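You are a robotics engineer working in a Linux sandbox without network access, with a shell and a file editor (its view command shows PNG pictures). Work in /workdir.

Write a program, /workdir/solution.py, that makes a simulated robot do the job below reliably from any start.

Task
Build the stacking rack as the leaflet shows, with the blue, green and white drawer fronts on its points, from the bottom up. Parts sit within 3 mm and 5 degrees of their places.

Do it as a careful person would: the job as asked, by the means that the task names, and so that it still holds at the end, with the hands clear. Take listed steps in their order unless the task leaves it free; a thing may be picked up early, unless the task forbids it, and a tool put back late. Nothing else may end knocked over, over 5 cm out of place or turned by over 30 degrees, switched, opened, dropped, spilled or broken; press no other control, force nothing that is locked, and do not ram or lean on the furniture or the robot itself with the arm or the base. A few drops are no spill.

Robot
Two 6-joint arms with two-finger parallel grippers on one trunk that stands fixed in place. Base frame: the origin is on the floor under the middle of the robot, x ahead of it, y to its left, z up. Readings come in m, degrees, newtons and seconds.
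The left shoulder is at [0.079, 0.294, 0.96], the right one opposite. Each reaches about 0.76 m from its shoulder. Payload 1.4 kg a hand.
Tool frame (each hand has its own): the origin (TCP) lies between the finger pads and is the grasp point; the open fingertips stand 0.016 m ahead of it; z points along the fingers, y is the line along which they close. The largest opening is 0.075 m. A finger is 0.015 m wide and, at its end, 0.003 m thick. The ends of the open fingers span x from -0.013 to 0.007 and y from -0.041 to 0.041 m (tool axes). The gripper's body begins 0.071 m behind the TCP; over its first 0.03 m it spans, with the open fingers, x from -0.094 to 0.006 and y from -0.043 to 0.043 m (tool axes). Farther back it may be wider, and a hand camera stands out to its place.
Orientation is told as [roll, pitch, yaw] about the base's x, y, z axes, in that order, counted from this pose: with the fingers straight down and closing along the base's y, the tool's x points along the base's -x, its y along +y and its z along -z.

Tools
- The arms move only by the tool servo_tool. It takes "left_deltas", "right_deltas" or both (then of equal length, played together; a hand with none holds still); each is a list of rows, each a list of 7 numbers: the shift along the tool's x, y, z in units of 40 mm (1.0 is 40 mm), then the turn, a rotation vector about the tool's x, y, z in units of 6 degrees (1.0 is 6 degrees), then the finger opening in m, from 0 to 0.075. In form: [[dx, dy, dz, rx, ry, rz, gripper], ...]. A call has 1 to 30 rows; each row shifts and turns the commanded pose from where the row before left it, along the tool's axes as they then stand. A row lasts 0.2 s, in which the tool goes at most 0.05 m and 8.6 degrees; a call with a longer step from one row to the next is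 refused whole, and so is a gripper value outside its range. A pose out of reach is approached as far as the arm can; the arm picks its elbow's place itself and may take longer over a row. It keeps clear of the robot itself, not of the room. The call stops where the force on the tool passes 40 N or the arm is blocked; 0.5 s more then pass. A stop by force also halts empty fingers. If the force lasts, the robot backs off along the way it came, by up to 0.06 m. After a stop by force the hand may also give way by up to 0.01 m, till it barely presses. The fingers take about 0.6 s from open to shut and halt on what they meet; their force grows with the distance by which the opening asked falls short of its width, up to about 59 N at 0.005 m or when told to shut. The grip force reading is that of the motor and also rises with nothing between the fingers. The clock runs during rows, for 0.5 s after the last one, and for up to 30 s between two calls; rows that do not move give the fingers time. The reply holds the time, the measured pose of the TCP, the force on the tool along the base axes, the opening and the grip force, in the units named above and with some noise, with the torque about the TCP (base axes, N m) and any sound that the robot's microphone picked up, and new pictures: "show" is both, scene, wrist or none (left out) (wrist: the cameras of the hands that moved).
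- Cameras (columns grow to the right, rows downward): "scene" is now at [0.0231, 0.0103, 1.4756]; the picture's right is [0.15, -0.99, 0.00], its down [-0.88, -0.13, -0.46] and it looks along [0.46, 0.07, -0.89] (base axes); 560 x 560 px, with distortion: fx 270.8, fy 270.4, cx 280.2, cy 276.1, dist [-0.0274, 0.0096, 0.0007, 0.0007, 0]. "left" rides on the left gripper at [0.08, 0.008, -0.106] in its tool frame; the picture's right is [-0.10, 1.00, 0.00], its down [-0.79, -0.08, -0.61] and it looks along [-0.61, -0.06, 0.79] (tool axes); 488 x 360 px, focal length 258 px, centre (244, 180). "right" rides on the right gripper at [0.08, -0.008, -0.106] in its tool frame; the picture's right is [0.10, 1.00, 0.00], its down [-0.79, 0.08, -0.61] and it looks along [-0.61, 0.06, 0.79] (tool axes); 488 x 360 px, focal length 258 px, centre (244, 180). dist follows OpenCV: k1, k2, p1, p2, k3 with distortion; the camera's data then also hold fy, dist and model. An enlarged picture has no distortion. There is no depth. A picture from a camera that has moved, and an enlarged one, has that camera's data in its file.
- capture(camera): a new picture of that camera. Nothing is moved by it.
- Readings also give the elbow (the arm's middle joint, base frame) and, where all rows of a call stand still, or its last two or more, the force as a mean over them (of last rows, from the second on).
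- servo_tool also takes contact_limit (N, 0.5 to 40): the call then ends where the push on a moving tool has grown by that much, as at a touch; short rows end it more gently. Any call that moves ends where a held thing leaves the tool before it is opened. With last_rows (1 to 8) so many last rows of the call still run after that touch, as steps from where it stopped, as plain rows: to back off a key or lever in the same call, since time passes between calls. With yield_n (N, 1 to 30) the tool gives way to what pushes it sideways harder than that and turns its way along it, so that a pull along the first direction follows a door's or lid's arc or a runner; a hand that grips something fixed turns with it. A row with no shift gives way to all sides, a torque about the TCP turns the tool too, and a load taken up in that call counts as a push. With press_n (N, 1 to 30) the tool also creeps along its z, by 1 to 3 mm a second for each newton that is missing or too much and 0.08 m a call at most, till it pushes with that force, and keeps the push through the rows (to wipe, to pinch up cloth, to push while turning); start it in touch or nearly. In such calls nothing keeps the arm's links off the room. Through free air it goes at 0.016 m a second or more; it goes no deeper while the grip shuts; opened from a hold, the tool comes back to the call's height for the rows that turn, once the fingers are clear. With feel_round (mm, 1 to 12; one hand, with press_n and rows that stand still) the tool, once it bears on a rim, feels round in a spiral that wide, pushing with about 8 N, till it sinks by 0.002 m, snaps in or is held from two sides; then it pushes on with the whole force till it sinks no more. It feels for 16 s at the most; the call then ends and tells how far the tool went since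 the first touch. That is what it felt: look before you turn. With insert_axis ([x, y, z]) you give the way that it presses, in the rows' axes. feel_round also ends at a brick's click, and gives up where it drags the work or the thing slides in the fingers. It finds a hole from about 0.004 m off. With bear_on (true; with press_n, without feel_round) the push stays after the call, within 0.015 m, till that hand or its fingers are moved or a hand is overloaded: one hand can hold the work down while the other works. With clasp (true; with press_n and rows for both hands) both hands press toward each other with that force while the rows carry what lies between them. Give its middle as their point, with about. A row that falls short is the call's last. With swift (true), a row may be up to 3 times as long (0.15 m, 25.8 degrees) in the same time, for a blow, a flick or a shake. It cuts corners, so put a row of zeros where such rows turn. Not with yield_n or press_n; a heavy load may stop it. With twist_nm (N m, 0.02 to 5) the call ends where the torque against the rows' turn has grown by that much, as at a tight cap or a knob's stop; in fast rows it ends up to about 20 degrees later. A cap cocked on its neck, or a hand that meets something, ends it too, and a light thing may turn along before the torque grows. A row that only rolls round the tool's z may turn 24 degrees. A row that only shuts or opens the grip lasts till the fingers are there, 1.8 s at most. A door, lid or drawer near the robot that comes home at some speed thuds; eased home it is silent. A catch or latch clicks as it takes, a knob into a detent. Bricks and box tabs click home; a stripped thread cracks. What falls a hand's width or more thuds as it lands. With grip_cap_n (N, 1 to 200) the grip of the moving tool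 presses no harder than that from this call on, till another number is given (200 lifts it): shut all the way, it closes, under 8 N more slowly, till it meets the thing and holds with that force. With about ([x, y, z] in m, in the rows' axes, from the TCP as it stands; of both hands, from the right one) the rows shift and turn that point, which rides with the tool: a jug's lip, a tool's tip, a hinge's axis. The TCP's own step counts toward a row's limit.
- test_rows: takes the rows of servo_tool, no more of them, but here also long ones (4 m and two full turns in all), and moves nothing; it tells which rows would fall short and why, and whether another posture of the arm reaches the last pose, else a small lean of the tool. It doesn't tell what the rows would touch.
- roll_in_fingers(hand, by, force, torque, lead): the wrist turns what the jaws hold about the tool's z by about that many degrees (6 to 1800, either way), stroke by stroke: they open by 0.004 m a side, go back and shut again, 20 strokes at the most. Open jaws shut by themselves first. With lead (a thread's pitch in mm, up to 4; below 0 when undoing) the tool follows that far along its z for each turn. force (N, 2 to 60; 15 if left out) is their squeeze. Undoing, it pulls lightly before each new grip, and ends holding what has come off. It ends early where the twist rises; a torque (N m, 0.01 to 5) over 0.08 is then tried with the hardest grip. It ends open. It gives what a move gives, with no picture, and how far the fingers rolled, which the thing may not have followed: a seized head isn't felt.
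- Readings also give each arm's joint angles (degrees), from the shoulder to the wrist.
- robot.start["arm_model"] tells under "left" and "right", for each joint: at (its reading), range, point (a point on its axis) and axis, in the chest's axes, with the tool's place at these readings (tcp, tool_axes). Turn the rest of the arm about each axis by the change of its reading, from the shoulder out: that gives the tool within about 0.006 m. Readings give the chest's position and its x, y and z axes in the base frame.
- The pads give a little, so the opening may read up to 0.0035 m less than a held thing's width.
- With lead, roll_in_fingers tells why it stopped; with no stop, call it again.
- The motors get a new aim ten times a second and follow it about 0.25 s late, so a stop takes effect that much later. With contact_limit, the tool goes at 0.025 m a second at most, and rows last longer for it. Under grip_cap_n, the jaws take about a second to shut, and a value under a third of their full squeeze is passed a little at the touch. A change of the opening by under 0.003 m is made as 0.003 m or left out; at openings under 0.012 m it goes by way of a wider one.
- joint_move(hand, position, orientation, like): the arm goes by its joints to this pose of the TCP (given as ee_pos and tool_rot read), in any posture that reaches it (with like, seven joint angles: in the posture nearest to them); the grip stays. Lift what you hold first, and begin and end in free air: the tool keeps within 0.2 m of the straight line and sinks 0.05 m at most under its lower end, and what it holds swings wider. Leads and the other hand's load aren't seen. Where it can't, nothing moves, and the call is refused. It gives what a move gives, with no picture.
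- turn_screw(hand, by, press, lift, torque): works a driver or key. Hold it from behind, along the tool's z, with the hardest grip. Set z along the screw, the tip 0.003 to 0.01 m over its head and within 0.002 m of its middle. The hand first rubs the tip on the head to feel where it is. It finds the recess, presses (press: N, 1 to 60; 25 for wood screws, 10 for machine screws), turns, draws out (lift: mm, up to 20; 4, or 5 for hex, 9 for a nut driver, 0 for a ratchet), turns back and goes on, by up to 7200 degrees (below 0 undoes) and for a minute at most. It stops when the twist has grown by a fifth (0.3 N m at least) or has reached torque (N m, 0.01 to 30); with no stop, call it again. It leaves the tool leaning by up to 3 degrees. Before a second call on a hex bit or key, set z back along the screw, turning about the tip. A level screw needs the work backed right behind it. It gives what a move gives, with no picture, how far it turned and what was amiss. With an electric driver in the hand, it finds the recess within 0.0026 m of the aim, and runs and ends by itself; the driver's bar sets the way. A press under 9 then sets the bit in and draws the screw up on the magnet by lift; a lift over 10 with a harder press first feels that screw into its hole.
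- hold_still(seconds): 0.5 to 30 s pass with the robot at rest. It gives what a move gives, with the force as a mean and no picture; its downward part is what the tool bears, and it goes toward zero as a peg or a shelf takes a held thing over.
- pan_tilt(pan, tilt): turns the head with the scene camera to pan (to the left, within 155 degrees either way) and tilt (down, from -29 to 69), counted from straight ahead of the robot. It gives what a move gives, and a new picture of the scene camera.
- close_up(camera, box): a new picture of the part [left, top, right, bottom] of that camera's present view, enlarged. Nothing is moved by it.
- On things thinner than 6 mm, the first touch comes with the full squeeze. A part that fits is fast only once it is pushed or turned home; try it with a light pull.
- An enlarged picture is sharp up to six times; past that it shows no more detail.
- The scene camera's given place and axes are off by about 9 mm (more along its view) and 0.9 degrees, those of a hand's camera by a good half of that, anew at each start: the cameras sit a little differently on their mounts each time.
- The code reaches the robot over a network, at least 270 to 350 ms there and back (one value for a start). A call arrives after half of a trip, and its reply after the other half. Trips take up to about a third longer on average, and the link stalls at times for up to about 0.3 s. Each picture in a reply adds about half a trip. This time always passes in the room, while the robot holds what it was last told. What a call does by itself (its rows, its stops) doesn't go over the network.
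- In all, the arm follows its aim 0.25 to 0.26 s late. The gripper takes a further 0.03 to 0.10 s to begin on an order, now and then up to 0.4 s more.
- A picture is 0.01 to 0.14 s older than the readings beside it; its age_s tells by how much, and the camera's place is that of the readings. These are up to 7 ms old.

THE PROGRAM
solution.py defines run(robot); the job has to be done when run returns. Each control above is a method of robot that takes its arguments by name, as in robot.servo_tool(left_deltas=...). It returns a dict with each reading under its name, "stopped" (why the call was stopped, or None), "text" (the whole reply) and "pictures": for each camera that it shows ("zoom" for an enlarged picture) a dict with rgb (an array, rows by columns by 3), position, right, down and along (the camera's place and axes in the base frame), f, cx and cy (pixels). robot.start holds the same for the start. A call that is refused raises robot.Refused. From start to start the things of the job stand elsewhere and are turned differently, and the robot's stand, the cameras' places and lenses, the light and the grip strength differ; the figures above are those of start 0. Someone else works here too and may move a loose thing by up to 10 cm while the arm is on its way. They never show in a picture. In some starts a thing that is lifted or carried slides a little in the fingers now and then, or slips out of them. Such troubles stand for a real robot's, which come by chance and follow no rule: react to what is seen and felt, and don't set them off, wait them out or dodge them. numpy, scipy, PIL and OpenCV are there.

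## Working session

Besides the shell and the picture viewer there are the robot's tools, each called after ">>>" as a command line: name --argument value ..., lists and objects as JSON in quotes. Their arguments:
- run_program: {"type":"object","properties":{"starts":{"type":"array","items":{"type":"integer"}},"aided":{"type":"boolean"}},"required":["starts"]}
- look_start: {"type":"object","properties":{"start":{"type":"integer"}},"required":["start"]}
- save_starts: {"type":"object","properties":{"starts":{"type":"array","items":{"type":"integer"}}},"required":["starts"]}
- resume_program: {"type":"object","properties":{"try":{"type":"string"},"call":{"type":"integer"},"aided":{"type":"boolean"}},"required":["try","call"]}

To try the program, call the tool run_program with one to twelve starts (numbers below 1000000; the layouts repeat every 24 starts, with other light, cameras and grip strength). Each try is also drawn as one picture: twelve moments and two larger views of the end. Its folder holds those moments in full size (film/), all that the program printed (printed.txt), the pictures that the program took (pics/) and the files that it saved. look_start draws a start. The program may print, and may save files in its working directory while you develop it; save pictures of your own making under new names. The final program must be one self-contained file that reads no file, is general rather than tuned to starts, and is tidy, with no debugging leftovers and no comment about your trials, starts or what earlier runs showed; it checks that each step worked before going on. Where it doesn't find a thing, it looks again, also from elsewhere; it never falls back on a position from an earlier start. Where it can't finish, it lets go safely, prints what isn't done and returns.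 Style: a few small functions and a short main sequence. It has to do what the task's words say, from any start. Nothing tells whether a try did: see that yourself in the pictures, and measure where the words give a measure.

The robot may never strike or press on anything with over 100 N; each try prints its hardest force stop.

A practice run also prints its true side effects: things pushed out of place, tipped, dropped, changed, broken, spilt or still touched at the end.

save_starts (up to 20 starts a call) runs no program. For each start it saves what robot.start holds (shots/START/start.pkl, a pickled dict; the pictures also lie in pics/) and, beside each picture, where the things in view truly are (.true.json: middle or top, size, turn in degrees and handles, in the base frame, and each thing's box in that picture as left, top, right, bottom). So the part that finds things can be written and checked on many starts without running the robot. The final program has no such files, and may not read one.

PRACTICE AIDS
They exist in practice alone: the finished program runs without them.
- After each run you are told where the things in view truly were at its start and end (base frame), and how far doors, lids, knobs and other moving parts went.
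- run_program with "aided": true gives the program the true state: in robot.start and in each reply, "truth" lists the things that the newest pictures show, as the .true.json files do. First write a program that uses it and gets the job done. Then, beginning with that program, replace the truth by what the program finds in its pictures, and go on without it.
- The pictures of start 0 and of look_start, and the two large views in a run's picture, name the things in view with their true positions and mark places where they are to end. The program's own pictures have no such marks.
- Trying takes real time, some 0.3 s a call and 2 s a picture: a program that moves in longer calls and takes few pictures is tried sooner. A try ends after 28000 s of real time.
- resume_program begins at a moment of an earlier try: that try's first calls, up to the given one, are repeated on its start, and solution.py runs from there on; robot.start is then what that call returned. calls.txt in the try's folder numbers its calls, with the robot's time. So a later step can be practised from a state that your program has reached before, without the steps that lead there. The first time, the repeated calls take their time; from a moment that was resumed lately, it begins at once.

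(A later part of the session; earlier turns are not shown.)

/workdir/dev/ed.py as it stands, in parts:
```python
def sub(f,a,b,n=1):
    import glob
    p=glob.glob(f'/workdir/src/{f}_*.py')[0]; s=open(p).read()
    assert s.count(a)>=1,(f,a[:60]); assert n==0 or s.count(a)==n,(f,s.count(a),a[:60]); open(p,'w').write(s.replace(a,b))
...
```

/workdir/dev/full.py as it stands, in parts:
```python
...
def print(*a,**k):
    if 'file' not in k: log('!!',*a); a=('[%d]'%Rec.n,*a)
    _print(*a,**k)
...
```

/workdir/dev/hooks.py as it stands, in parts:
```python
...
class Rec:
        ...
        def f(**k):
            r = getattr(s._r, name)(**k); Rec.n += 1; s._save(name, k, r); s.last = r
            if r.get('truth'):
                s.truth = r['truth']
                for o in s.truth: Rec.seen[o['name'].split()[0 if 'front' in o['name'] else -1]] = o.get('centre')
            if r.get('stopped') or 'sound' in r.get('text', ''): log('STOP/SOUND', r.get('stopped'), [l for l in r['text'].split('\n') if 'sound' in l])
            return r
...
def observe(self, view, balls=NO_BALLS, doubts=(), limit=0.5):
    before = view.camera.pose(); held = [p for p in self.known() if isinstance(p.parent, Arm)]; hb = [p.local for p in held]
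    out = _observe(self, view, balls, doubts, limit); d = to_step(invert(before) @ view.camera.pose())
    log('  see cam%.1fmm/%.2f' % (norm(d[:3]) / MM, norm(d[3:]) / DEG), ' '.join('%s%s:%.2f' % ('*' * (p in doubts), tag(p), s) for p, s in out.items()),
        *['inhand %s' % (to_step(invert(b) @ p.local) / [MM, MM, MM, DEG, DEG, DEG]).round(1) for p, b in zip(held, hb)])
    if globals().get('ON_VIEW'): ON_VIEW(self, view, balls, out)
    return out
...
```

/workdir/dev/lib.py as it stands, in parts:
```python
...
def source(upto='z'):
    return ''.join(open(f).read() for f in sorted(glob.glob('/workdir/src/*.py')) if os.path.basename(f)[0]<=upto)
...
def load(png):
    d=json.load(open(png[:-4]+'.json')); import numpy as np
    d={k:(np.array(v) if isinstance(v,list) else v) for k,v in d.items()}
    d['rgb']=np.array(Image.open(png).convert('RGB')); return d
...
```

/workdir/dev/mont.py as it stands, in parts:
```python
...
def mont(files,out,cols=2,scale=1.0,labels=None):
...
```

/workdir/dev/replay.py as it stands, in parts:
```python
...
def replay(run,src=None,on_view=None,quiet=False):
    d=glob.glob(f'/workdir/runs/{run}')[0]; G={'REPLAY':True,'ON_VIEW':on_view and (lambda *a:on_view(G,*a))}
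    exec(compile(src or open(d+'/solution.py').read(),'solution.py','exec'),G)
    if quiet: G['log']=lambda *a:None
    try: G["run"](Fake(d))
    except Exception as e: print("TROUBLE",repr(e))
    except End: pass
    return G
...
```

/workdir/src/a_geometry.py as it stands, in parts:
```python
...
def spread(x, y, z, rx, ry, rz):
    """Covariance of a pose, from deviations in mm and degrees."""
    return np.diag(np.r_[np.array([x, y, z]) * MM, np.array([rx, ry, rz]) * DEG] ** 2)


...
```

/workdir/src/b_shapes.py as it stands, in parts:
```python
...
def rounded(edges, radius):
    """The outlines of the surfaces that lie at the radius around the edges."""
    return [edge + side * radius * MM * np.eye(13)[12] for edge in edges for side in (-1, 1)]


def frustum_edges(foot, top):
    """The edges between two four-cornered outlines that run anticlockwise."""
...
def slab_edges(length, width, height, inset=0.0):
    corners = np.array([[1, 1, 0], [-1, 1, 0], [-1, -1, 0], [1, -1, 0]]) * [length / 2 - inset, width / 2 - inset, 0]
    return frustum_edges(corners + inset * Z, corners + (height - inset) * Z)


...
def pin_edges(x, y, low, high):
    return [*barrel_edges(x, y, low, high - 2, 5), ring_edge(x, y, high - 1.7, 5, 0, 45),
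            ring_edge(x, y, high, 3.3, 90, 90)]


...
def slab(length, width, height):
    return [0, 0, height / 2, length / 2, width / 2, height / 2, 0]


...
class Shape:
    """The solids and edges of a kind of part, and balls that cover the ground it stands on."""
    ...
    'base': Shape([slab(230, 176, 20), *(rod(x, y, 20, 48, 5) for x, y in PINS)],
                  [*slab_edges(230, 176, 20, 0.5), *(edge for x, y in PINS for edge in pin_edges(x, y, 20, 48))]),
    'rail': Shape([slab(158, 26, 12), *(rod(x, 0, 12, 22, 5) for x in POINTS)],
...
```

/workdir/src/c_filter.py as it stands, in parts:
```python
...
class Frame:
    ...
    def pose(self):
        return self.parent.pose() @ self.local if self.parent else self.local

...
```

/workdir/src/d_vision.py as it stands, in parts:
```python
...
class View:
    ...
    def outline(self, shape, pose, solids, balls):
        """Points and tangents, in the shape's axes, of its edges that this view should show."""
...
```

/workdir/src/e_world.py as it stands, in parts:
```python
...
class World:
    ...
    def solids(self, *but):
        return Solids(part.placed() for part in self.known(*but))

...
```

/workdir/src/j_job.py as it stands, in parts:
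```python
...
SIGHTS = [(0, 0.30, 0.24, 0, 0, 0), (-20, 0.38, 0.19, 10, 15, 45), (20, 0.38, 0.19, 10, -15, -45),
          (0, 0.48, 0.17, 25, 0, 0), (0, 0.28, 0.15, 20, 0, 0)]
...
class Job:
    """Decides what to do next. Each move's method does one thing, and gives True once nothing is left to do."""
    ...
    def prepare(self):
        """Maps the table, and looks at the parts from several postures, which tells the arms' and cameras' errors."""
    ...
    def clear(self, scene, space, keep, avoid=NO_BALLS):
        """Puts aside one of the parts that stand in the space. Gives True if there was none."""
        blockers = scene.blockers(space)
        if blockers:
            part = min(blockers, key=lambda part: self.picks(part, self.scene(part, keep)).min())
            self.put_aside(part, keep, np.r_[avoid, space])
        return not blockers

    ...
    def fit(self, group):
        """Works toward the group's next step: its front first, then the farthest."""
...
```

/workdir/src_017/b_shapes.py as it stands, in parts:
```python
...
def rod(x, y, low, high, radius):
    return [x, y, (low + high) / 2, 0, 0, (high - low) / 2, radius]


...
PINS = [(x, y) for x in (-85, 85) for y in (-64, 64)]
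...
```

```bash
cd /workdir/dev; ls; cat build.py hooks.py full.py sm.sh ed.py
```

```text
an1.py
an10.py
an11.py
an2.py
an3.py
an4.py
an5.py
an6.py
an7.py
an8.py
an9.py
base_exp.py
build.py
cal1.py
cal2.py
cal3.py
cal4.py
dbgroute.py
dims.py
dims2.py
e1.py
e2.py
e3.py
e4.py
e5.py
ed.py
fake.py
fit0.py
fric.py
full.py
hooks.py
jt.py
kin.py
layout.pkl
lib.py
maps.npz
meas.py
meas2.py
mont.py
off.py
ortho.py
plot.py
reach.py
relayout.py
replay.py
sim.py
sites.py
sm.sh
stiff.py
t1.py
t2.py
tr.py
x1.py
x2.py
x3.py
x4.py
x5.py
x6.py
import sys
from lib import source
s=source()
for f in sys.argv[1:]: s+=open('/workdir/dev/'+f).read()
open('/workdir/solution.py','w').write(s)


# ======================= development hooks
import pickle as _pk, time as _tm, os as _os, traceback as _tb
np.set_printoptions(precision=2, suppress=True, linewidth=200)
_LOG = open('dev.log', 'w') if not globals().get('REPLAY') else None
def log(*a):
    print('[%d]' % Rec.n, *a, file=_LOG, flush=True)
class Rec:
    n = 0; seen = {}
    def __init__(s, robot):
        s._r = robot; s.start = robot.start; s.Refused = robot.Refused; s.truth = robot.start.get('truth')
        s._f = open('calls.pkl', 'wb') if not globals().get('REPLAY') else None
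        s._save('start', {}, robot.start); Rec.me = s
    def _save(s, name, k, r):
        if s._f:
            r = dict(r)
            if 'pictures' in r: r['pictures'] = {c: {a: b for a, b in p.items() if a != 'rgb'} for c, p in r['pictures'].items()}
            _pk.dump((name, k, r), s._f); s._f.flush()
    def __getattr__(s, name):
        def f(**k):
            r = getattr(s._r, name)(**k); Rec.n += 1; s._save(name, k, r); s.last = r
            if r.get('truth'):
                s.truth = r['truth']
                for o in s.truth: Rec.seen[o['name'].split()[0 if 'front' in o['name'] else -1]] = o.get('centre')
            if r.get('stopped') or 'sound' in r.get('text', ''): log('STOP/SOUND', r.get('stopped'), [l for l in r['text'].split('\n') if 'sound' in l])
            return r
        return f
_observe = World.observe
def observe(self, view, balls=NO_BALLS, doubts=(), limit=0.5):
    before = view.camera.pose(); held = [p for p in self.known() if isinstance(p.parent, Arm)]; hb = [p.local for p in held]
    out = _observe(self, view, balls, doubts, limit); d = to_step(invert(before) @ view.camera.pose())
    log('  see cam%.1fmm/%.2f' % (norm(d[:3]) / MM, norm(d[3:]) / DEG), ' '.join('%s%s:%.2f' % ('*' * (p in doubts), tag(p), s) for p, s in out.items()),
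        *['inhand %s' % (to_step(invert(b) @ p.local) / [MM, MM, MM, DEG, DEG, DEG]).round(1) for p, b in zip(held, hb)])
    if globals().get('ON_VIEW'): ON_VIEW(self, view, balls, out)
    return out
World.observe = observe
def tag(p): return p.name[:2] + str(p.slot.start // 6 - 1)
class _P(_pk.Pickler):
    def persistent_id(s, o):
        if isinstance(o, type) and globals().get(o.__name__) is o: return o.__name__
        if isinstance(o, Rec): return 'ROBOT'
class _U(_pk.Unpickler):
    def persistent_load(s, i): return getattr(Rec, 'me', None) if i == 'ROBOT' else globals()[i]
def snapshot(job):
    if not globals().get('REPLAY'):
        _os.makedirs('snap', exist_ok=True)
        with open('snap/%04d.pkl' % (Rec.n + Rec.base), 'wb') as f: _P(f).dump(job)
def restore(path):
    with open(path, 'rb') as f: return _U(f).load()
Rec.base = 0
def _say(name,text):
    f=globals()[name]
    def g(*a,**k):
        log('>>',name,text(*a,**k),'t=%.0f'%Rec.me.last.get('time',0) if hasattr(Rec.me,'_r') and 'last' in vars(Rec.me) else ''); return f(*a,**k)
    globals()[name]=g
def _pitch(T): return np.degrees(np.arccos(-T[2,2]))
_say('clasp',lambda hold,part:'%s %s cost %.1f skew %d pitch %.0f at %s grip %s head %.0f'%(hold.arm.side,tag(part),hold.cost,hold.span>hold.width,_pitch(part.pose()@hold.pose),part.pose()[:3,3].round(3),(hold.grips.poses[hold.row][:3,3]/MM).round(),bearing(hold.pose[:,1])/DEG%180-90))
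_say('put',lambda arm,frame,seat,*a,**k:'%s %s'%(tag(arm.held),(frame.pose()@seat)[:3,3].round(3)))
_say('pull',lambda arm,rail,p,h,way:'%s %s %s'%(tag(rail),p,way))
_say('drag',lambda hold,part,P:(lambda goal:'%s %d'%((goal-part.pose())[:3,3],(bearing(goal[:,0])-bearing(part.pose()[:,0]))/DEG))(P[-1]))
_say('press',lambda hold,part,seat:tag(part))
_say('release',lambda arm,*a,**k:'width %.1f'%(arm.width/MM))
_say('detect_rack',lambda *a:'')
_misfit=misfit
def misfit(part,seat):
    out=_misfit(part,seat); log('  misfit %.1f %.1f'%(out[0]/MM,out[1]/MM)); return out
_print=print
def print(*a,**k):
    if 'file' not in k: log('!!',*a); a=('[%d]'%Rec.n,*a)
    _print(*a,**k)
def _snap(name):
    f=getattr(Job,name)
    def g(self,*a,**k):
        if name in('fit','move_base','rescue'): snapshot(self)
        log('==',name,'done',sum(s.done() for s in self.steps))
        if name=='inspect': _fronts(self,'wrist')
        out=f(self,*a,**k)
        if name=='inspect': _fronts(self,'head'); log('  offs',*['%s %s'%(tag(s.part),((invert(s.seat)@s.part.local)[:3,3]/MM).round(1)) for s in a[0]],out)
        if name=='survey' and self.world.missing(): log('MISSING',*map(tag,self.world.missing()))
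        return out
    setattr(Job,name,g)
def _fronts(job,what):
    p=[s.part for s in job.steps if s.kind=='front' and s.part]
    if not p or p[-1].parent is not job.base: return
    p=p[-1]; t=Rec.seen; k=p.name.split()[0]; s=''
    if k in t and 'base' in t: s='true %s'%((np.array(t[k])-t['base'])@job.base.pose()[:3,:2]*1000).round(1)
    log('FRONT',what,tag(p),(p.local[:2,3]/MM).round(1),s)
for _n in ('inspect','fit','move_base','rescue','survey','seek'): _snap(_n)
_run=run
RESUME=None
def run(robot):
    robot=Rec(robot)
    try:
        if RESUME:
            job=restore(RESUME); Rec.base=int(RESUME[-8:-4])
            try: globals().get('PRELUDE',lambda job:0)(job); job.build()
            finally: job.finish()
        else: _run(robot)
    except Exception:
        log(_tb.format_exc()); print('CRASH',_tb.format_exc()[-200:])
    finally:
        log('END calls',Rec.n,'cpu %.0f'%_tm.process_time())
#!/bin/bash
# short story of runs
for d in /workdir/runs/$1; do echo "=== $(basename $d)"; python3 - $d <<'P'
import sys,re
out=[];n=0
for l in open(sys.argv[1]+'/dev.log'):
    m=re.match(r'\[(\d+)\] (.*)',l)
    if not m: continue
    n,t=m.groups(); w=t.split()
    if w[:2]==['>>','clasp']: out.append('\n'*0+'[%s]%s:%s%s'%(n,w[2][0].upper(),w[3],'s'*int(w[7])))
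    elif w[:2]==['>>','put']: out.append('>'); tries=0
    elif w[:1]==['misfit']: out[-1]+='.'; last=w[1]+'/'+w[2]
    elif w[:2] in(['>>','drag'],['>>','pull'],['>>','press'],['>>','centre']): out.append('[%s]'%n+t[3:].upper().split('T=')[0])
    elif w[:1]==['!!']: out.append('[%s]'%n+t)
    elif w[:2]==['FRONT','head']: out.append('{%s}'%t[11:].replace('  ',' ').replace('[ ','['))
    elif w[:2] in(['==','seek'],['>>','detect_rack']) or w[0]=='MISSING': out.append('[%s]'%n+t[:40])
    elif w[:2]==['==','survey']: out.append('S')
    elif w[0] in('STOP/SOUND','END','FINAL'): out.append('[%s]'%n+t[:150])
print(' '.join(out))
P
done
def sub(f,a,b,n=1):
    import glob
    p=glob.glob(f'/workdir/src/{f}_*.py')[0]; s=open(p).read()
    assert s.count(a)>=1,(f,a[:60]); assert n==0 or s.count(a)==n,(f,s.count(a),a[:60]); open(p,'w').write(s.replace(a,b))
def swap(f,start,end,new):
    """replaces from the start marker up to (not including) the end marker; end None = end of file"""
    import glob
    p=glob.glob(f'/workdir/src/{f}_*.py')[0]; s=open(p).read(); i=s.index(start); j=len(s) if end is None else s.index(end,i+1)
    open(p,'w').write(s[:i]+new+s[j:])
```

```bash
cd /workdir/dev; cat an10.py an11.py relayout.py sim.py; ls ../runs | tail -40
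```

```text
from replay import *
run=sys.argv[1]
src=source()+open('/workdir/dev/hooks.py').read()+'''
_tp=try_pose
def try_pose(world,view,shape,place,rest,balls):
    o=_tp(world,view,shape,place,rest,balls); print('try',[k for k in SHAPES if SHAPES[k] is shape][0],place[:3,3].round(3),'lying' if rest[2,2]<.5 else '','%.2f'%o[0]); return o
def run(robot):
    robot=Rec(robot); job=Job(robot); w=job.world; global JOB,VIEW; JOB=job
    robot.servo_tool(left_deltas=0,show='none') ; robot.servo_tool(right_deltas=0,show='none')
    hv=job.head_view
    def h(): global VIEW; VIEW=hv(); return VIEW
    job.head_view=h
    job.park=job.seek=lambda *a:None; SIGHTS.clear(); job.prepare()
'''
G=replay(run,src,quiet=True); w=G['JOB'].world
if len(sys.argv)<3: Image.fromarray(overlay(G,w,G['VIEW'],None,1)).save('/workdir/v/a.png')
import sys,io,contextlib
ims=[]
for r in (72,77,79,83):
    sys.argv=['',f'014_start{r}','x']
    with contextlib.redirect_stdout(io.StringIO()): exec(open('an10.py').read())
    v=G['VIEW']; sh=w.observe(v,limit=2); print(r,'%.2f'%sh[w.base],w.table.pose()[2,3])
    uv=v.project(G['apply'](G['invert'](v.camera.pose())@w.base.pose(),np.zeros((1,3))))[0].astype(int)
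    import cv2
    o=overlay(G,w,v,None,3); raw=cv2.resize(v.rgb,None,fx=3,fy=3,interpolation=cv2.INTER_CUBIC)
    ims+=[a[3*uv[1]-200:3*uv[1]+280,3*uv[0]-360:3*uv[0]+360] for a in (raw,o)]
mont(ims,'/workdir/v/a.png',2,1,list(range(8)))
"""rebuilds the layouts from the recorded surveys with the present code"""
from replay import *
src=source()+open('/workdir/dev/hooks.py').read()+'''
def run(robot):
    robot=Rec(robot); job=Job(robot); w=job.world; global JOB; JOB=job
    robot.servo_tool(left_deltas=0,show='none') ; robot.servo_tool(right_deltas=0,show='none')
    job.park=job.seek=lambda *a:None; SIGHTS.clear(); job.prepare(); del job.park, job.seek
    rep=robot._r
    while rep.n+1<len(rep.calls):
        rep.n+=1; r=rep.get(rep.n); arm=job.arms['right_deltas' in rep.calls[rep.n][1]]; arm.sense(r)
        if r.get('pictures'): arm.look(r,limit=0.7)
'''
os.makedirs('/workdir/lay',exist_ok=True)
for i in map(int,sys.argv[1:]):
    G=replay(f'014_start{72+i}',src,quiet=True); job=G['JOB']
    print(i,[p.name for p in job.world.parts if not p.found],[(G['tag'](p),p.misses) for p in job.world.parts if p.misses],job.world.table.pose()[2,3].round(4))
    with open(f'/workdir/lay/{i}.pkl','wb') as f: G['_P'](f).dump(job)
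from off import *
import traceback
def one(G,job,name,pic=True):
    G['EVENTS'].clear(); G['NCALL'][0]=0; ims=[]; t=time.process_time(); G['print']=lambda *a:G['EVENTS'].append('!!'+str(a[0]))
    class R: Refused=KeyError
    job.robot=R; rep=job.repeat
    def repeat(move,*a):
        try: rep(move,*a)
        finally:
            if pic and (move.__name__=='move_base' or move.__name__=='rescue' and sum(s.done() for s in job.steps)==2): ims.append(draw(G,job.world,[] if job.site is None else [(job.base,job.site)]))
    job.repeat=repeat; ok='OK'
    try: job.build()
    except G['Trouble'] as e: ok='FAIL'
    print(name,ok,'%.0fs'%(time.process_time()-t),sum(s.done() for s in job.steps),'relays',G['EVENTS'].count('>table'),' '.join(G['EVENTS']),flush=True)
    ims.append(draw(G,job.world)); return ims
if __name__=='__main__':
    G=env('fake.py','dbgroute.py'); ims=[]
    for i in map(int,sys.argv[1:]): pickle.dump(one(G,layout(G,i),i),open(f'/tmp/sim{i}.pkl','wb'))
006_start27
006_start28
006_start29
006_start30
006_start31
006_start32
006_start33
006_start34
006_start35
007_start2
007_start7
008_start2
009_start1
009_start7
010_start1
011_start50
011_start57
012_start50
013_start48
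013_start55
014_start72
014_start73
014_start74
014_start75
014_start76
014_start77
014_start78
014_start79
014_start80
014_start81
014_start82
014_start83
015_start75
016_start107
016_start97
017_start101
017_start106
017_start107
017_start97
018_start101
```

```bash
cd /workdir/dev; cat > an12.py <<'E'
from replay import *
import sys
src=source()+open('/workdir/dev/hooks.py').read()+'''
def run(robot):
    robot=Rec(robot); job=Job(robot); w=job.world; global JOB,VIEW; JOB=job
    robot.servo_tool(left_deltas=0,show='none') ; robot.servo_tool(right_deltas=0,show='none')
    hv=job.head_view
    def h(): global VIEW; VIEW=hv(); return VIEW
    job.head_view=h
    job.park=job.seek=lambda *a:None; SIGHTS.clear(); job.prepare()
'''
for r in map(int,sys.argv[1:]):
    G=replay(f'014_start{r}',src,quiet=True); w=G['JOB'].world; v=G['VIEW']; w.observe(v,limit=2)
    globals().update({k:G[k] for k in 'frustum_edges slab_edges rounded pin_edges PINS Shape slab rod Z spread'.split()})
    pins=[e for x,y in PINS for e in pin_edges(x,y,20,48)]
    def c(i): return np.array([[1,1,0],[-1,1,0],[-1,-1,0],[1,-1,0]])*[115-i,88-i,0]
    V={'now':slab_edges(230,176,20,.5),'f2':frustum_edges(c(.5)+2*Z,c(.5)+19.5*Z),'f3':frustum_edges(c(.5)+3*Z,c(.5)+19.5*Z),'f2t20':frustum_edges(c(0)+2*Z,c(0)+20*Z),'f3i1':frustum_edges(c(0)+3*Z,c(1)+19.5*Z),
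       'r2':rounded(slab_edges(230,176,20,2),2),'r3':rounded(slab_edges(230,176,20,3),3),'nofoot':[e for i,e in enumerate(slab_edges(230,176,20,.5)) if i%3]}
    out=[]
    for k,e in V.items():
        sh=Shape([slab(230,176,20),*(rod(x,y,20,48,5) for x,y in PINS)],[*e,*pins])
        o=v.outline(sh,w.base.pose(),w.solids(),np.zeros((0,4))); cov=spread(2,2,0.3,.05,.05,1)
        s,st,_,_=v.fit(w.base.pose(),*o,cov,cov); out.append('%s %.2f(%.1f,%.1f)'%(k,s,*(w.base.pose()[:2,:2]@st[:2]*1000)))
    print(r,' '.join(out),flush=True)
E
python3 an12.py 72 73 74 75 76 77 & python3 an12.py 78 79 80 81 82 83; wait
```

```text
78 now 0.83(-0.2,-0.1) f2 0.88(-0.3,-0.1) f3 0.89(-0.6,-0.2) f2t20 0.84(-0.9,-0.6) f3i1 0.82(-0.1,0.2) r2 0.90(0.3,0.0) r3 0.90(0.2,0.2) nofoot 0.87(-0.8,-0.2)
72 now 0.83(-0.2,-0.1) f2 0.88(-0.1,-0.1) f3 0.90(-0.2,-0.1) f2t20 0.84(-0.6,-0.5) f3i1 0.84(0.3,0.2) r2 0.87(0.6,0.1) r3 0.87(1.1,0.1) nofoot 0.90(-0.5,-0.2)
79 now 0.82(-0.2,-0.1) f2 0.86(-0.4,-0.2) f3 0.87(-0.8,-0.2) f2t20 0.84(-0.9,-0.6) f3i1 0.75(-0.3,0.0) r2 0.88(0.2,0.0) r3 0.86(0.0,0.2) nofoot 0.84(-0.8,-0.3)
73 now 0.85(-0.2,-0.0) f2 0.89(-0.4,-0.1) f3 0.90(-0.7,-0.1) f2t20 0.86(-0.8,-0.5) f3i1 0.81(-0.1,0.1) r2 0.90(0.2,-0.0) r3 0.89(0.1,0.2) nofoot 0.87(-0.7,-0.1)
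80 now 0.87(-0.1,-0.0) f2 0.92(0.1,-0.0) f3 0.94(-0.0,-0.0) f2t20 0.89(-0.2,-0.0) f3i1 0.88(0.5,0.4) r2 0.89(1.1,0.4) r3 0.92(1.3,0.5) nofoot 0.93(-0.3,-0.0)
74 now 0.82(-0.1,-0.0) f2 0.86(-0.4,-0.1) f3 0.87(-0.8,-0.2) f2t20 0.85(-0.9,-0.6) f3i1 0.78(-0.3,-0.0) r2 0.88(0.2,0.0) r3 0.88(0.0,0.2) nofoot 0.85(-0.9,-0.2)
81 now 0.86(-0.0,-0.0) f2 0.89(0.2,-0.0) f3 0.91(0.1,-0.0) f2t20 0.87(-0.1,-0.1) f3i1 0.83(0.5,0.0) r2 0.90(0.9,0.1) r3 0.90(1.0,0.1) nofoot 0.91(-0.2,-0.1)
75 now 0.82(-0.1,-0.1) f2 0.86(-0.2,-0.1) f3 0.88(-0.4,-0.1) f2t20 0.84(-0.7,-0.6) f3i1 0.80(0.1,0.2) r2 0.88(0.5,0.1) r3 0.88(0.5,0.3) nofoot 0.87(-0.7,-0.2)
82 now 0.83(-0.1,-0.0) f2 0.87(0.3,0.0) f3 0.90(0.2,0.0) f2t20 0.84(-0.1,-0.1) f3i1 0.80(0.7,0.4) r2 0.87(0.8,0.2) r3 0.83(-1.6,-0.0) nofoot 0.89(-0.1,-0.1)
76 now 0.86(-0.2,-0.0) f2 0.89(-0.4,-0.1) f3 0.90(-0.8,-0.2) f2t20 0.87(-0.9,-0.6) f3i1 0.85(-0.3,0.2) r2 0.92(0.3,0.0) r3 0.91(0.1,0.2) nofoot 0.88(-0.9,-0.2)
83 now 0.81(-0.1,-0.1) f2 0.87(-0.1,-0.1) f3 0.88(-0.4,-0.2) f2t20 0.84(-0.5,-0.2) f3i1 0.77(0.1,-0.1) r2 0.89(0.4,0.1) r3 0.89(0.4,0.1) nofoot 0.87(-0.5,-0.2)
77 now 0.82(-0.2,-0.1) f2 0.87(0.0,-0.1) f3 0.89(-0.2,-0.1) f2t20 0.83(-0.5,-0.5) f3i1 0.80(0.3,-0.0) r2 0.86(0.6,0.1) r3 0.84(0.6,0.1) nofoot 0.88(-0.4,-0.2)
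```

```bash
cd /workdir/dev; python3 - <<'E'
from ed import *
sub('b',"""                  [*slab_edges(230, 176, 20, 0.5), *(edge for x, y in PINS for edge in pin_edges(x, y, 20, 48))]),""",
"""                  [*rounded(slab_edges(230, 176, 20, 2), 2), *(edge for x, y in PINS for edge in pin_edges(x, y, 20, 48))]),""")
E
(python3 relayout.py 0 1 2 3 4 5; python3 sim.py 0 1 2 3 4 5) > /tmp/s1.txt 2>&1 & (python3 relayout.py 6 7 8 9 10 11;  python3 sim.py 9 ) > /tmp/s2.txt 2>&1; wait; cat /tmp/s1.txt /tmp/s2.txt | cut -c1-700
```

```text
0 [] [] 0.7398
1 [] [] 0.7392
2 [] [] 0.7362
3 [] [] 0.7345
4 [] [] 0.7363
5 [] [] 0.735
0 OK 23s 19 relays 4 L:ti4(2.6) >table R:ti5(3.6) >table DRAG 0.10 -45 L:ba0(2.5) L:ra11(0.3) L:ra10(0.3) L:bl1(0.0) L:po12(0.0) L:po14(0.0) L:po18(0.0) R:po15(0.4) L:ra8(0.4) L:ra7(1.6s) L:gr2(0.4) L:po13(0.6) 
   start q[-46.  66.  43.  26.  -1.  -2.] tcp[ 0.52 -0.16  0.83] gap-11.8 ball119/177 ups[-9. -6. 11. 26. 32. 32.] 
   goal q[ 4. 49. 47. 53. 31. 41.] tcp[0.63 0.28 0.95] gap32.0 ball168/177 ups[32. 32. 27. 32. 32. 32.] !!Trouble: the left arm has no clear path. >table L:po13(0.1) L:po19(0.3) R:po16(0.4) R:po17(0.6) L:ra6(3.2s) L:ti4(2.1) >PULL ra9 0.05 >table L:ra9(1.5s) L:wh3(0.1) L:ti4(0.6) L:ti5(1.5)
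1 OK 12s 19 relays 1 L:ti4(0.6) >table DRAG 0.09 31 L:ba0(1.7) L:ra8(0.3) L:ra10(0.3) L:bl1(0.0) L:po12(0.0) R:po19(0.0) L:po15(0.0) L:po14(0.1) R:ra6(0.3) L:ra11(0.4) L:gr2(0.1) L:po17(0.3) R:po18(0.1) L:po16(0.3) R:po13(0.3) R:ra7(0.4) R:ra9(2.7s) L:wh3(0.0) L:ti4(0.5) L:ti5(0.6)
2 OK 24s 19 relays 3 L:bl1(0.3) >table L:ti4(1.4) >table DRAG 0.07 -35 L:ba0(2.3) L:ra7(0.2) L:ra10(0.3) L:bl1(0.1) L:po12(0.0) L:po19(0.0) L:po17(0.0) L:po15(0.1) L:ra11(0.2) L:ra8(1.1s) L:gr2(0.3) L:po16(0.4) L:po13(0.4) R:po18(0.7) L:po14(1.2) L:ra9(3.2s) R:ti5(1.3) >PULL ra6 0.16 >table L:ra6(1.7s) L:wh3(0.1) L:ti5(0.7) L:ti4(0.4)
3 OK 11s 19 relays 1 L:ti4(1.9) >table DRAG 0.06 -27 L:ba0(2.1) L:ra9(0.3) L:ra8(0.3) L:bl1(0.0) L:po12(0.0) L:po13(0.0) L:po15(0.1) L:po18(0.2) L:ra11(0.1) L:ra7(0.6) L:gr2(2.1) L:po17(0.3) L:po14(0.4) L:po16(0.7) R:po19(0.6) L:ra10(1.0) L:ra6(1.2s) L:wh3(0.0) L:ti4(0.7) L:ti5(3.8)
4 OK 13s 19 relays 2 L:ti4(0.7) >table DRAG 0.07 25 L:ba0(2.1) L:ra6(0.3) L:ra10(0.3) L:bl1(0.1) L:po13(0.1) L:po15(0.0) L:po18(0.1) L:po17(0.1) L:ra11(0.3) L:ra8(0.3) L:gr2(0.4) L:po16(0.2) L:po14(0.2) L:po19(0.3) L:po12(0.3) L:ra7(3.5s) R:ra9(2.1s) >table L:ra9(0.2) L:wh3(0.2) L:ti4(0.6) L:ti5(0.4)
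5 OK 25s 19 relays 3 L:ti4(1.3) >table DRAG 0.07 -35 L:ba0(2.2) L:ra10(0.2) L:ra8(0.3) L:bl1(0.2) L:po12(0.0) L:po15(0.1) L:po18(0.1) L:po17(0.2) L:ra11(0.2) L:ra6(0.2) L:gr2(2.2) L:po13(0.3) L:po14(0.3) L:po19(0.6) L:po16(0.8) L:ti4(1.2) >PULL ra7 0.10 >table L:ra7(0.4) L:ti4(1.3) >PULL ra9 0.10 >table L:ra9(0.5) L:wh3(0.1) L:ti4(0.7) L:ti5(1.9)
6 [] [] 0.7367
7 [] [] 0.7344
8 [] [] 0.7354
9 [] [] 0.7358
10 [] [] 0.739
11 [] [] 0.7385
9 FAIL 19s 2 relays 0 DRAG 0.02 9 L:ba0(1.8) L:ra10(0.2) L:ra11(0.2) !!Trouble: a post is out of reach. !!Trouble: a post is out of reach. !!Trouble: a post is out of reach. !!Trouble: a post is out of reach. !!Trouble: a post is out of reach. !!Trouble: a post is out of reach. !!Trouble: a post is out of reach. !!Trouble: a post is out of reach. !!Trouble: a post is out of reach. !!Trouble: a post is out of reach. !!Trouble: a post is out of reach.
```

```bash
cd /workdir/dev; cat fake.py dbgroute.py off.py; python3 - <<'E'
import pickle
from off import *
ims=pickle.load(open('/tmp/sim9.pkl','rb'))[-1:]+pickle.load(open('/tmp/sim0.pkl','rb'))[1:2]
mont(ims,'/workdir/v/a.png',1,1,list(range(2)))
E
```

```text
class _All(dict):
    def get(s,k,d=None): return 1.0
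EVENTS=[];NCALL=[0]
def _drive(self,path,opening=None,rest=1,show=False):
    NCALL[0]+=1
    if len(path): self.q=self.allowed(np.array(path[-1]),0.3*DEG)
    if opening is not None: self.opening=opening; self.width=opening if opening>0 else getattr(self,'want',0)
    return {}
check_hold=lambda *a:None
Arm.drive=_drive; Arm.look=lambda *a,**k:_All()
def _hover(self,goal,learning): return self.drive([self.joints(goal)])
Arm.hover=_hover
Job.survey=lambda self:None
def _wrap(name,text):
    f=globals()[name]
    def g(*a,**k):
        EVENTS.append(text(*a,**k)); return f(*a,**k)
    globals()[name]=g
def _t(hold,part):
    hold.arm.want=hold.width; return '%s:%s(%.1f%s)'%(hold.arm.side[0].upper(),tag(part),hold.cost,'s'*int(hold.span>hold.width))
_wrap('clasp',_t); _wrap('set_down',lambda arm,spot:'>table'); _wrap('pull',lambda arm,rail,p,h,way:'>PULL %s %.2f'%(tag(rail),norm(way)))
_wrap('drag',lambda hold,part,P:(lambda goal:'DRAG %.2f %d'%(norm((goal-part.pose())[:3,3]),(bearing(goal[:,0])-bearing(part.pose()[:,0]))/DEG))(P[-1]))
def _survey(self,latest=()):
    for p in self.world.parts: p.misses=0
Job.survey=_survey
_route=Arm.route
def route(self,goal,opening):
    try: return _route(self,goal,opening)
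    except Trouble:
        solids=self.world.solids(self.held); load=NO_BALLS
        if self.held:
            load=apply(self.held.local,self.held.shape.edges[::3,:3]); load=np.c_[load,np.full(len(load),MM)]
        for n,q in (('start',self.q),('goal',goal)):
            g=self.world.clearance(self.balls(q,opening,load),solids)
            ups=[self.world.clearance(self.balls(self.allowed(self.joints(shift(z=z)@self.pose(q)),3*DEG),opening,load),solids).min()/MM for z in (.01,.03,.06,.1,.15,.21)]
            EVENTS.append('\n   %s q%s tcp%s gap%.1f ball%d/%d ups%s'%(n,(q/DEG).round(),self.pose(q)[:3,3],g.min()/MM,g.argmin(),len(g),np.round(ups)))
        raise
Arm.route=route
from lib import *
import numpy as np, cv2
def env(*extra):
    G={'REPLAY':True}; exec(compile(source()+open('/workdir/dev/hooks.py').read()+''.join(open('/workdir/dev/'+f).read() for f in extra),'solution.py','exec'),G); return G
def layout(G,i):
    job=G['restore'](f'/workdir/lay/{i}.pkl'); job.groups=G['leaflet'](); job.steps=list(dict.fromkeys(sum(job.groups,[]))); return job
COL={'base':(200,170,110),'blue front':(40,70,160),'green front':(90,160,100),'white front':(170,170,170),'tie':(220,50,40),'rail':(220,140,0),'post':(60,60,60)}
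def draw(G,w,extra=(),S=420,circles=(0.49,0.69)):
    H,W=int(0.9*S),int(1.55*S); f=lambda p:np.c_[(0.9-p[...,1]).ravel()*S,(1.0-p[...,0]).ravel()*S].round().astype(np.int32)
    v,u=np.mgrid[:H,:W]; c=G['cells'](np.dstack([1.0-v/S,0.9-u/S])); im=np.full((H,W,3),215,np.uint8); im[w.inland[c]>0]=255; im[w.leeway[c]<=0]=(150,120,200)
    for y in(-.3,.3):
        for r in circles: cv2.circle(im,tuple(f(np.array([[.06,y]]))[0].tolist()),int(r*S),(150,200,255) if y>0 else (255,190,190),1,cv2.LINE_AA)
    for p,T,fill in [(p,p.pose(),1) for p in w.known()]+[(p,T,0) for p,T in extra]:
        s=p.shape.solids[0]; hx,hy=s[3]+s[6],s[4]+s[6]; P=f(G['apply'](T,np.array([[hx,hy,s[2]],[-hx,hy,s[2]],[-hx,-hy,s[2]],[hx,-hy,s[2]]])))
        if fill: cv2.fillPoly(im,[P],COL[p.name],cv2.LINE_AA); cv2.putText(im,str(p.slot.start//6-1),tuple((P.mean(0)+[4,-4]).astype(int).tolist()),0,0.35,(0,0,0),1,cv2.LINE_AA)
        else: cv2.polylines(im,[P],True,COL[p.name],1,cv2.LINE_AA)
    return im
if __name__=='__main__':
    G=env(); mont([draw(G,layout(G,i).world) for i in range(12)],'/workdir/v/a.png',3,1,list(range(12)))
```

View /workdir/v/a.png

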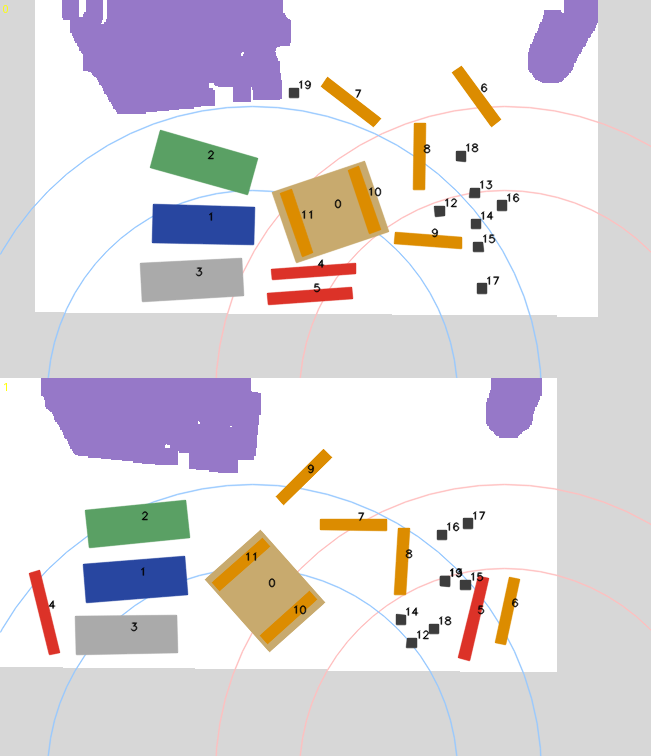

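```bash
cd /workdir/dev; python3 an10.py 014_start72 | grep post; cp ../v/a.png ../v/b.png; echo; python3 an10.py 014_start81 | grep post; python3 - <<'E'
from PIL import Image
a=Image.open('/workdir/v/a.png'); b=Image.open('/workdir/v/b.png'); print(a.size)
o=Image.new('RGB',(1500,700)); o.paste(a.crop((700,200,1500,900)),(0,0)); o.paste(b.crop((1100,500,1450,850)).resize((700,700),Image.LANCZOS),(800,0)); o.save('/workdir/v/a.png')
E
```

```text
try post [ 0.38 -0.08  0.74]  0.77
try post [ 0.47 -0.17  0.74]  0.71
try post [ 0.43 -0.05  0.74]  0.78
try post [ 0.51 -0.21  0.74]  0.75
try post [ 0.63 -0.15  0.74]  0.84
try post [ 0.66 -0.21  0.74]  0.80
try post [ 0.41 -0.13  0.74]  0.80
try post [ 0.85 -0.24  0.74]  0.25
try post [ 0.97 -0.41  0.74]  0.26
try post [ 0.83 -0.31  0.74]  0.48
try post [0.77 0.28 0.74]  0.43
try post [0.97 0.84 0.74]  0.14
try post [0.72 0.32 0.74]  0.40
try post [0.73 0.35 0.74]  0.28
try post [0.73 0.34 0.74]  0.36
try post [0.73 0.36 0.74]  0.40
try post [ 0.84 -0.25  0.74]  0.33
try post [0.74 0.43 0.74]  0.31
try post [0.72 0.29 0.74]  0.36
try post [0.73 0.38 0.74]  0.38
try post [ 0.86 -0.24  0.74]  0.28
try post [0.78 0.67 0.74]  0.33
try post [ 0.97 -0.22  0.74]  0.11
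try post [ 0.5  -0.18  0.74] lying 0.47
try post [ 0.5  -0.18  0.74] lying 0.50
try post [ 0.38 -0.09  0.74] lying 0.25
try post [ 0.38 -0.09  0.74] lying 0.44
try post [ 0.45 -0.14  0.74] lying 0.28
try post [ 0.45 -0.14  0.74] lying 0.38
try post [ 0.53 -0.21  0.74] lying 0.44
try post [ 0.53 -0.21  0.74] lying 0.44
try post [ 0.55 -0.2   0.74] lying 0.49
try post [ 0.55 -0.2   0.74] lying 0.27
try post [ 0.41 -0.08  0.74] lying 0.41
try post [ 0.41 -0.08  0.74] lying 0.50
try post [ 0.47 -0.17  0.74]  0.72

try post [ 0.5  -0.14  0.74]  0.77
try post [ 0.54 -0.23  0.74]  0.83
try post [ 0.47 -0.23  0.74]  0.78
try post [ 0.37 -0.26  0.74]  0.75
try post [ 0.51 -0.29  0.74]  0.85
try post [ 0.32 -0.24  0.74]  0.79
try post [ 0.63 -0.2   0.74]  0.84
try post [ 0.8  -0.34  0.74]  0.31
try post [0.92 0.77 0.74]  0.14
try post [ 0.87 -0.52  0.74]  0.07
try post [ 0.77 -0.4   0.74]  0.53
try post [0.77 0.2  0.74]  0.62
(1800, 1200)
```

View /workdir/v/a.png

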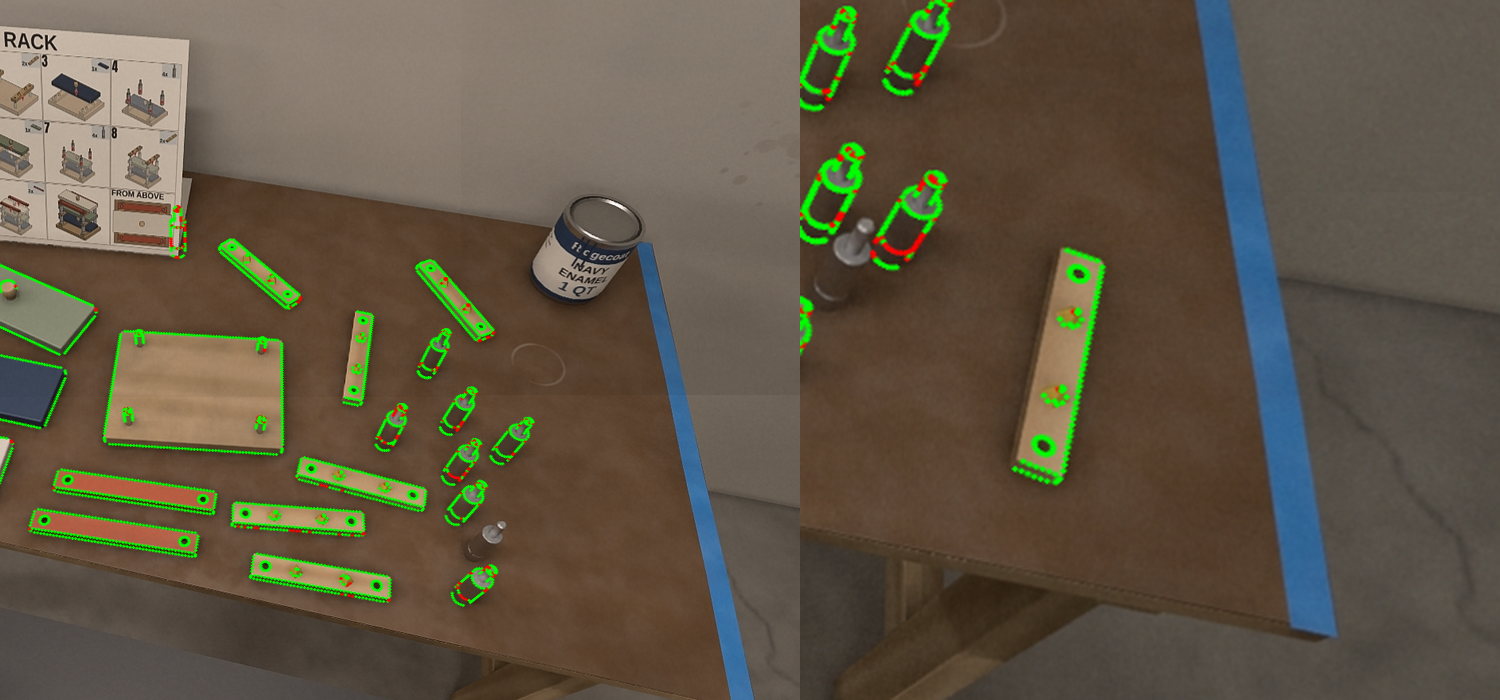

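```bash
cd /workdir/dev; cat > an13.py <<'E'
import sys,io,contextlib,cv2
ims=[]
for r in (72,81):
    sys.argv=['',f'014_start{r}','x']
    with contextlib.redirect_stdout(io.StringIO()): exec(open('an10.py').read())
    v=G['VIEW']; t=G['top_view'](v,w.table.pose()[2,3]+.062); L=G['likeness'](t,G['STEEL'])
    a,b=G['cells'](np.array([.28,-.35])),G['cells'](np.array([.7,0.0])); sl=slice(a[0],b[0]),slice(a[1],b[1])
    for im in (np.clip(np.nan_to_num(t[sl])*[128,200,600]+128,0,255),np.dstack([L[sl]*255]*3)):
        ims.append(cv2.resize(im.astype(np.uint8)[::-1,::-1],None,fx=4,fy=4,interpolation=cv2.INTER_NEAREST))
    for p in w.parts:
        if p.kind=='post': print(r,p.pose()[:2,3].round(2),np.median([t[G['cells'](p.pose()[:2,3]+.008*np.array([np.cos(a),np.sin(a)]))] for a in np.arange(12)/2],0).round(2))
mont(ims,'/workdir/v/a.png',4,1,list(range(4)))
E
python3 an13.py; ls ../shots | head -50 | tr '\n' ' '
```

```text
72 [ 0.37 -0.08] [ 0.67 -0.53 -0.02]
72 [ 0.52 -0.16] [ 0.45 -0.5  -0.02]
72 [ 0.43 -0.06] [ 0.56 -0.51 -0.02]
72 [ 0.51 -0.21] [ 0.38 -0.48 -0.02]
72 [ 0.63 -0.15] [ 0.36 -0.45 -0.02]
72 [ 0.66 -0.22] [ 0.3  -0.44 -0.02]
72 [ 0.41 -0.13] [ 0.56 -0.52 -0.02]
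72 [ 0.52 -0.16] [ 0.45 -0.5  -0.02]
81 [ 0.5  -0.14] [ 0.48 -0.49 -0.02]
81 [ 0.54 -0.23] [ 0.43 -0.48 -0.02]
81 [ 0.47 -0.23] [ 0.49 -0.49 -0.02]
81 [ 0.41 -0.24] [ 0.46 -0.48 -0.02]
81 [ 0.51 -0.29] [ 0.38 -0.48 -0.02]
81 [ 0.31 -0.24] [ 0.59 -0.5  -0.02]
81 [ 0.63 -0.2 ] [ 0.32 -0.47 -0.02]
81 [0.78 0.2 ] [ 0.86 -0.44 -0.  ]
0 1 10 11 2 3 4 5 6 7 8 9 
```

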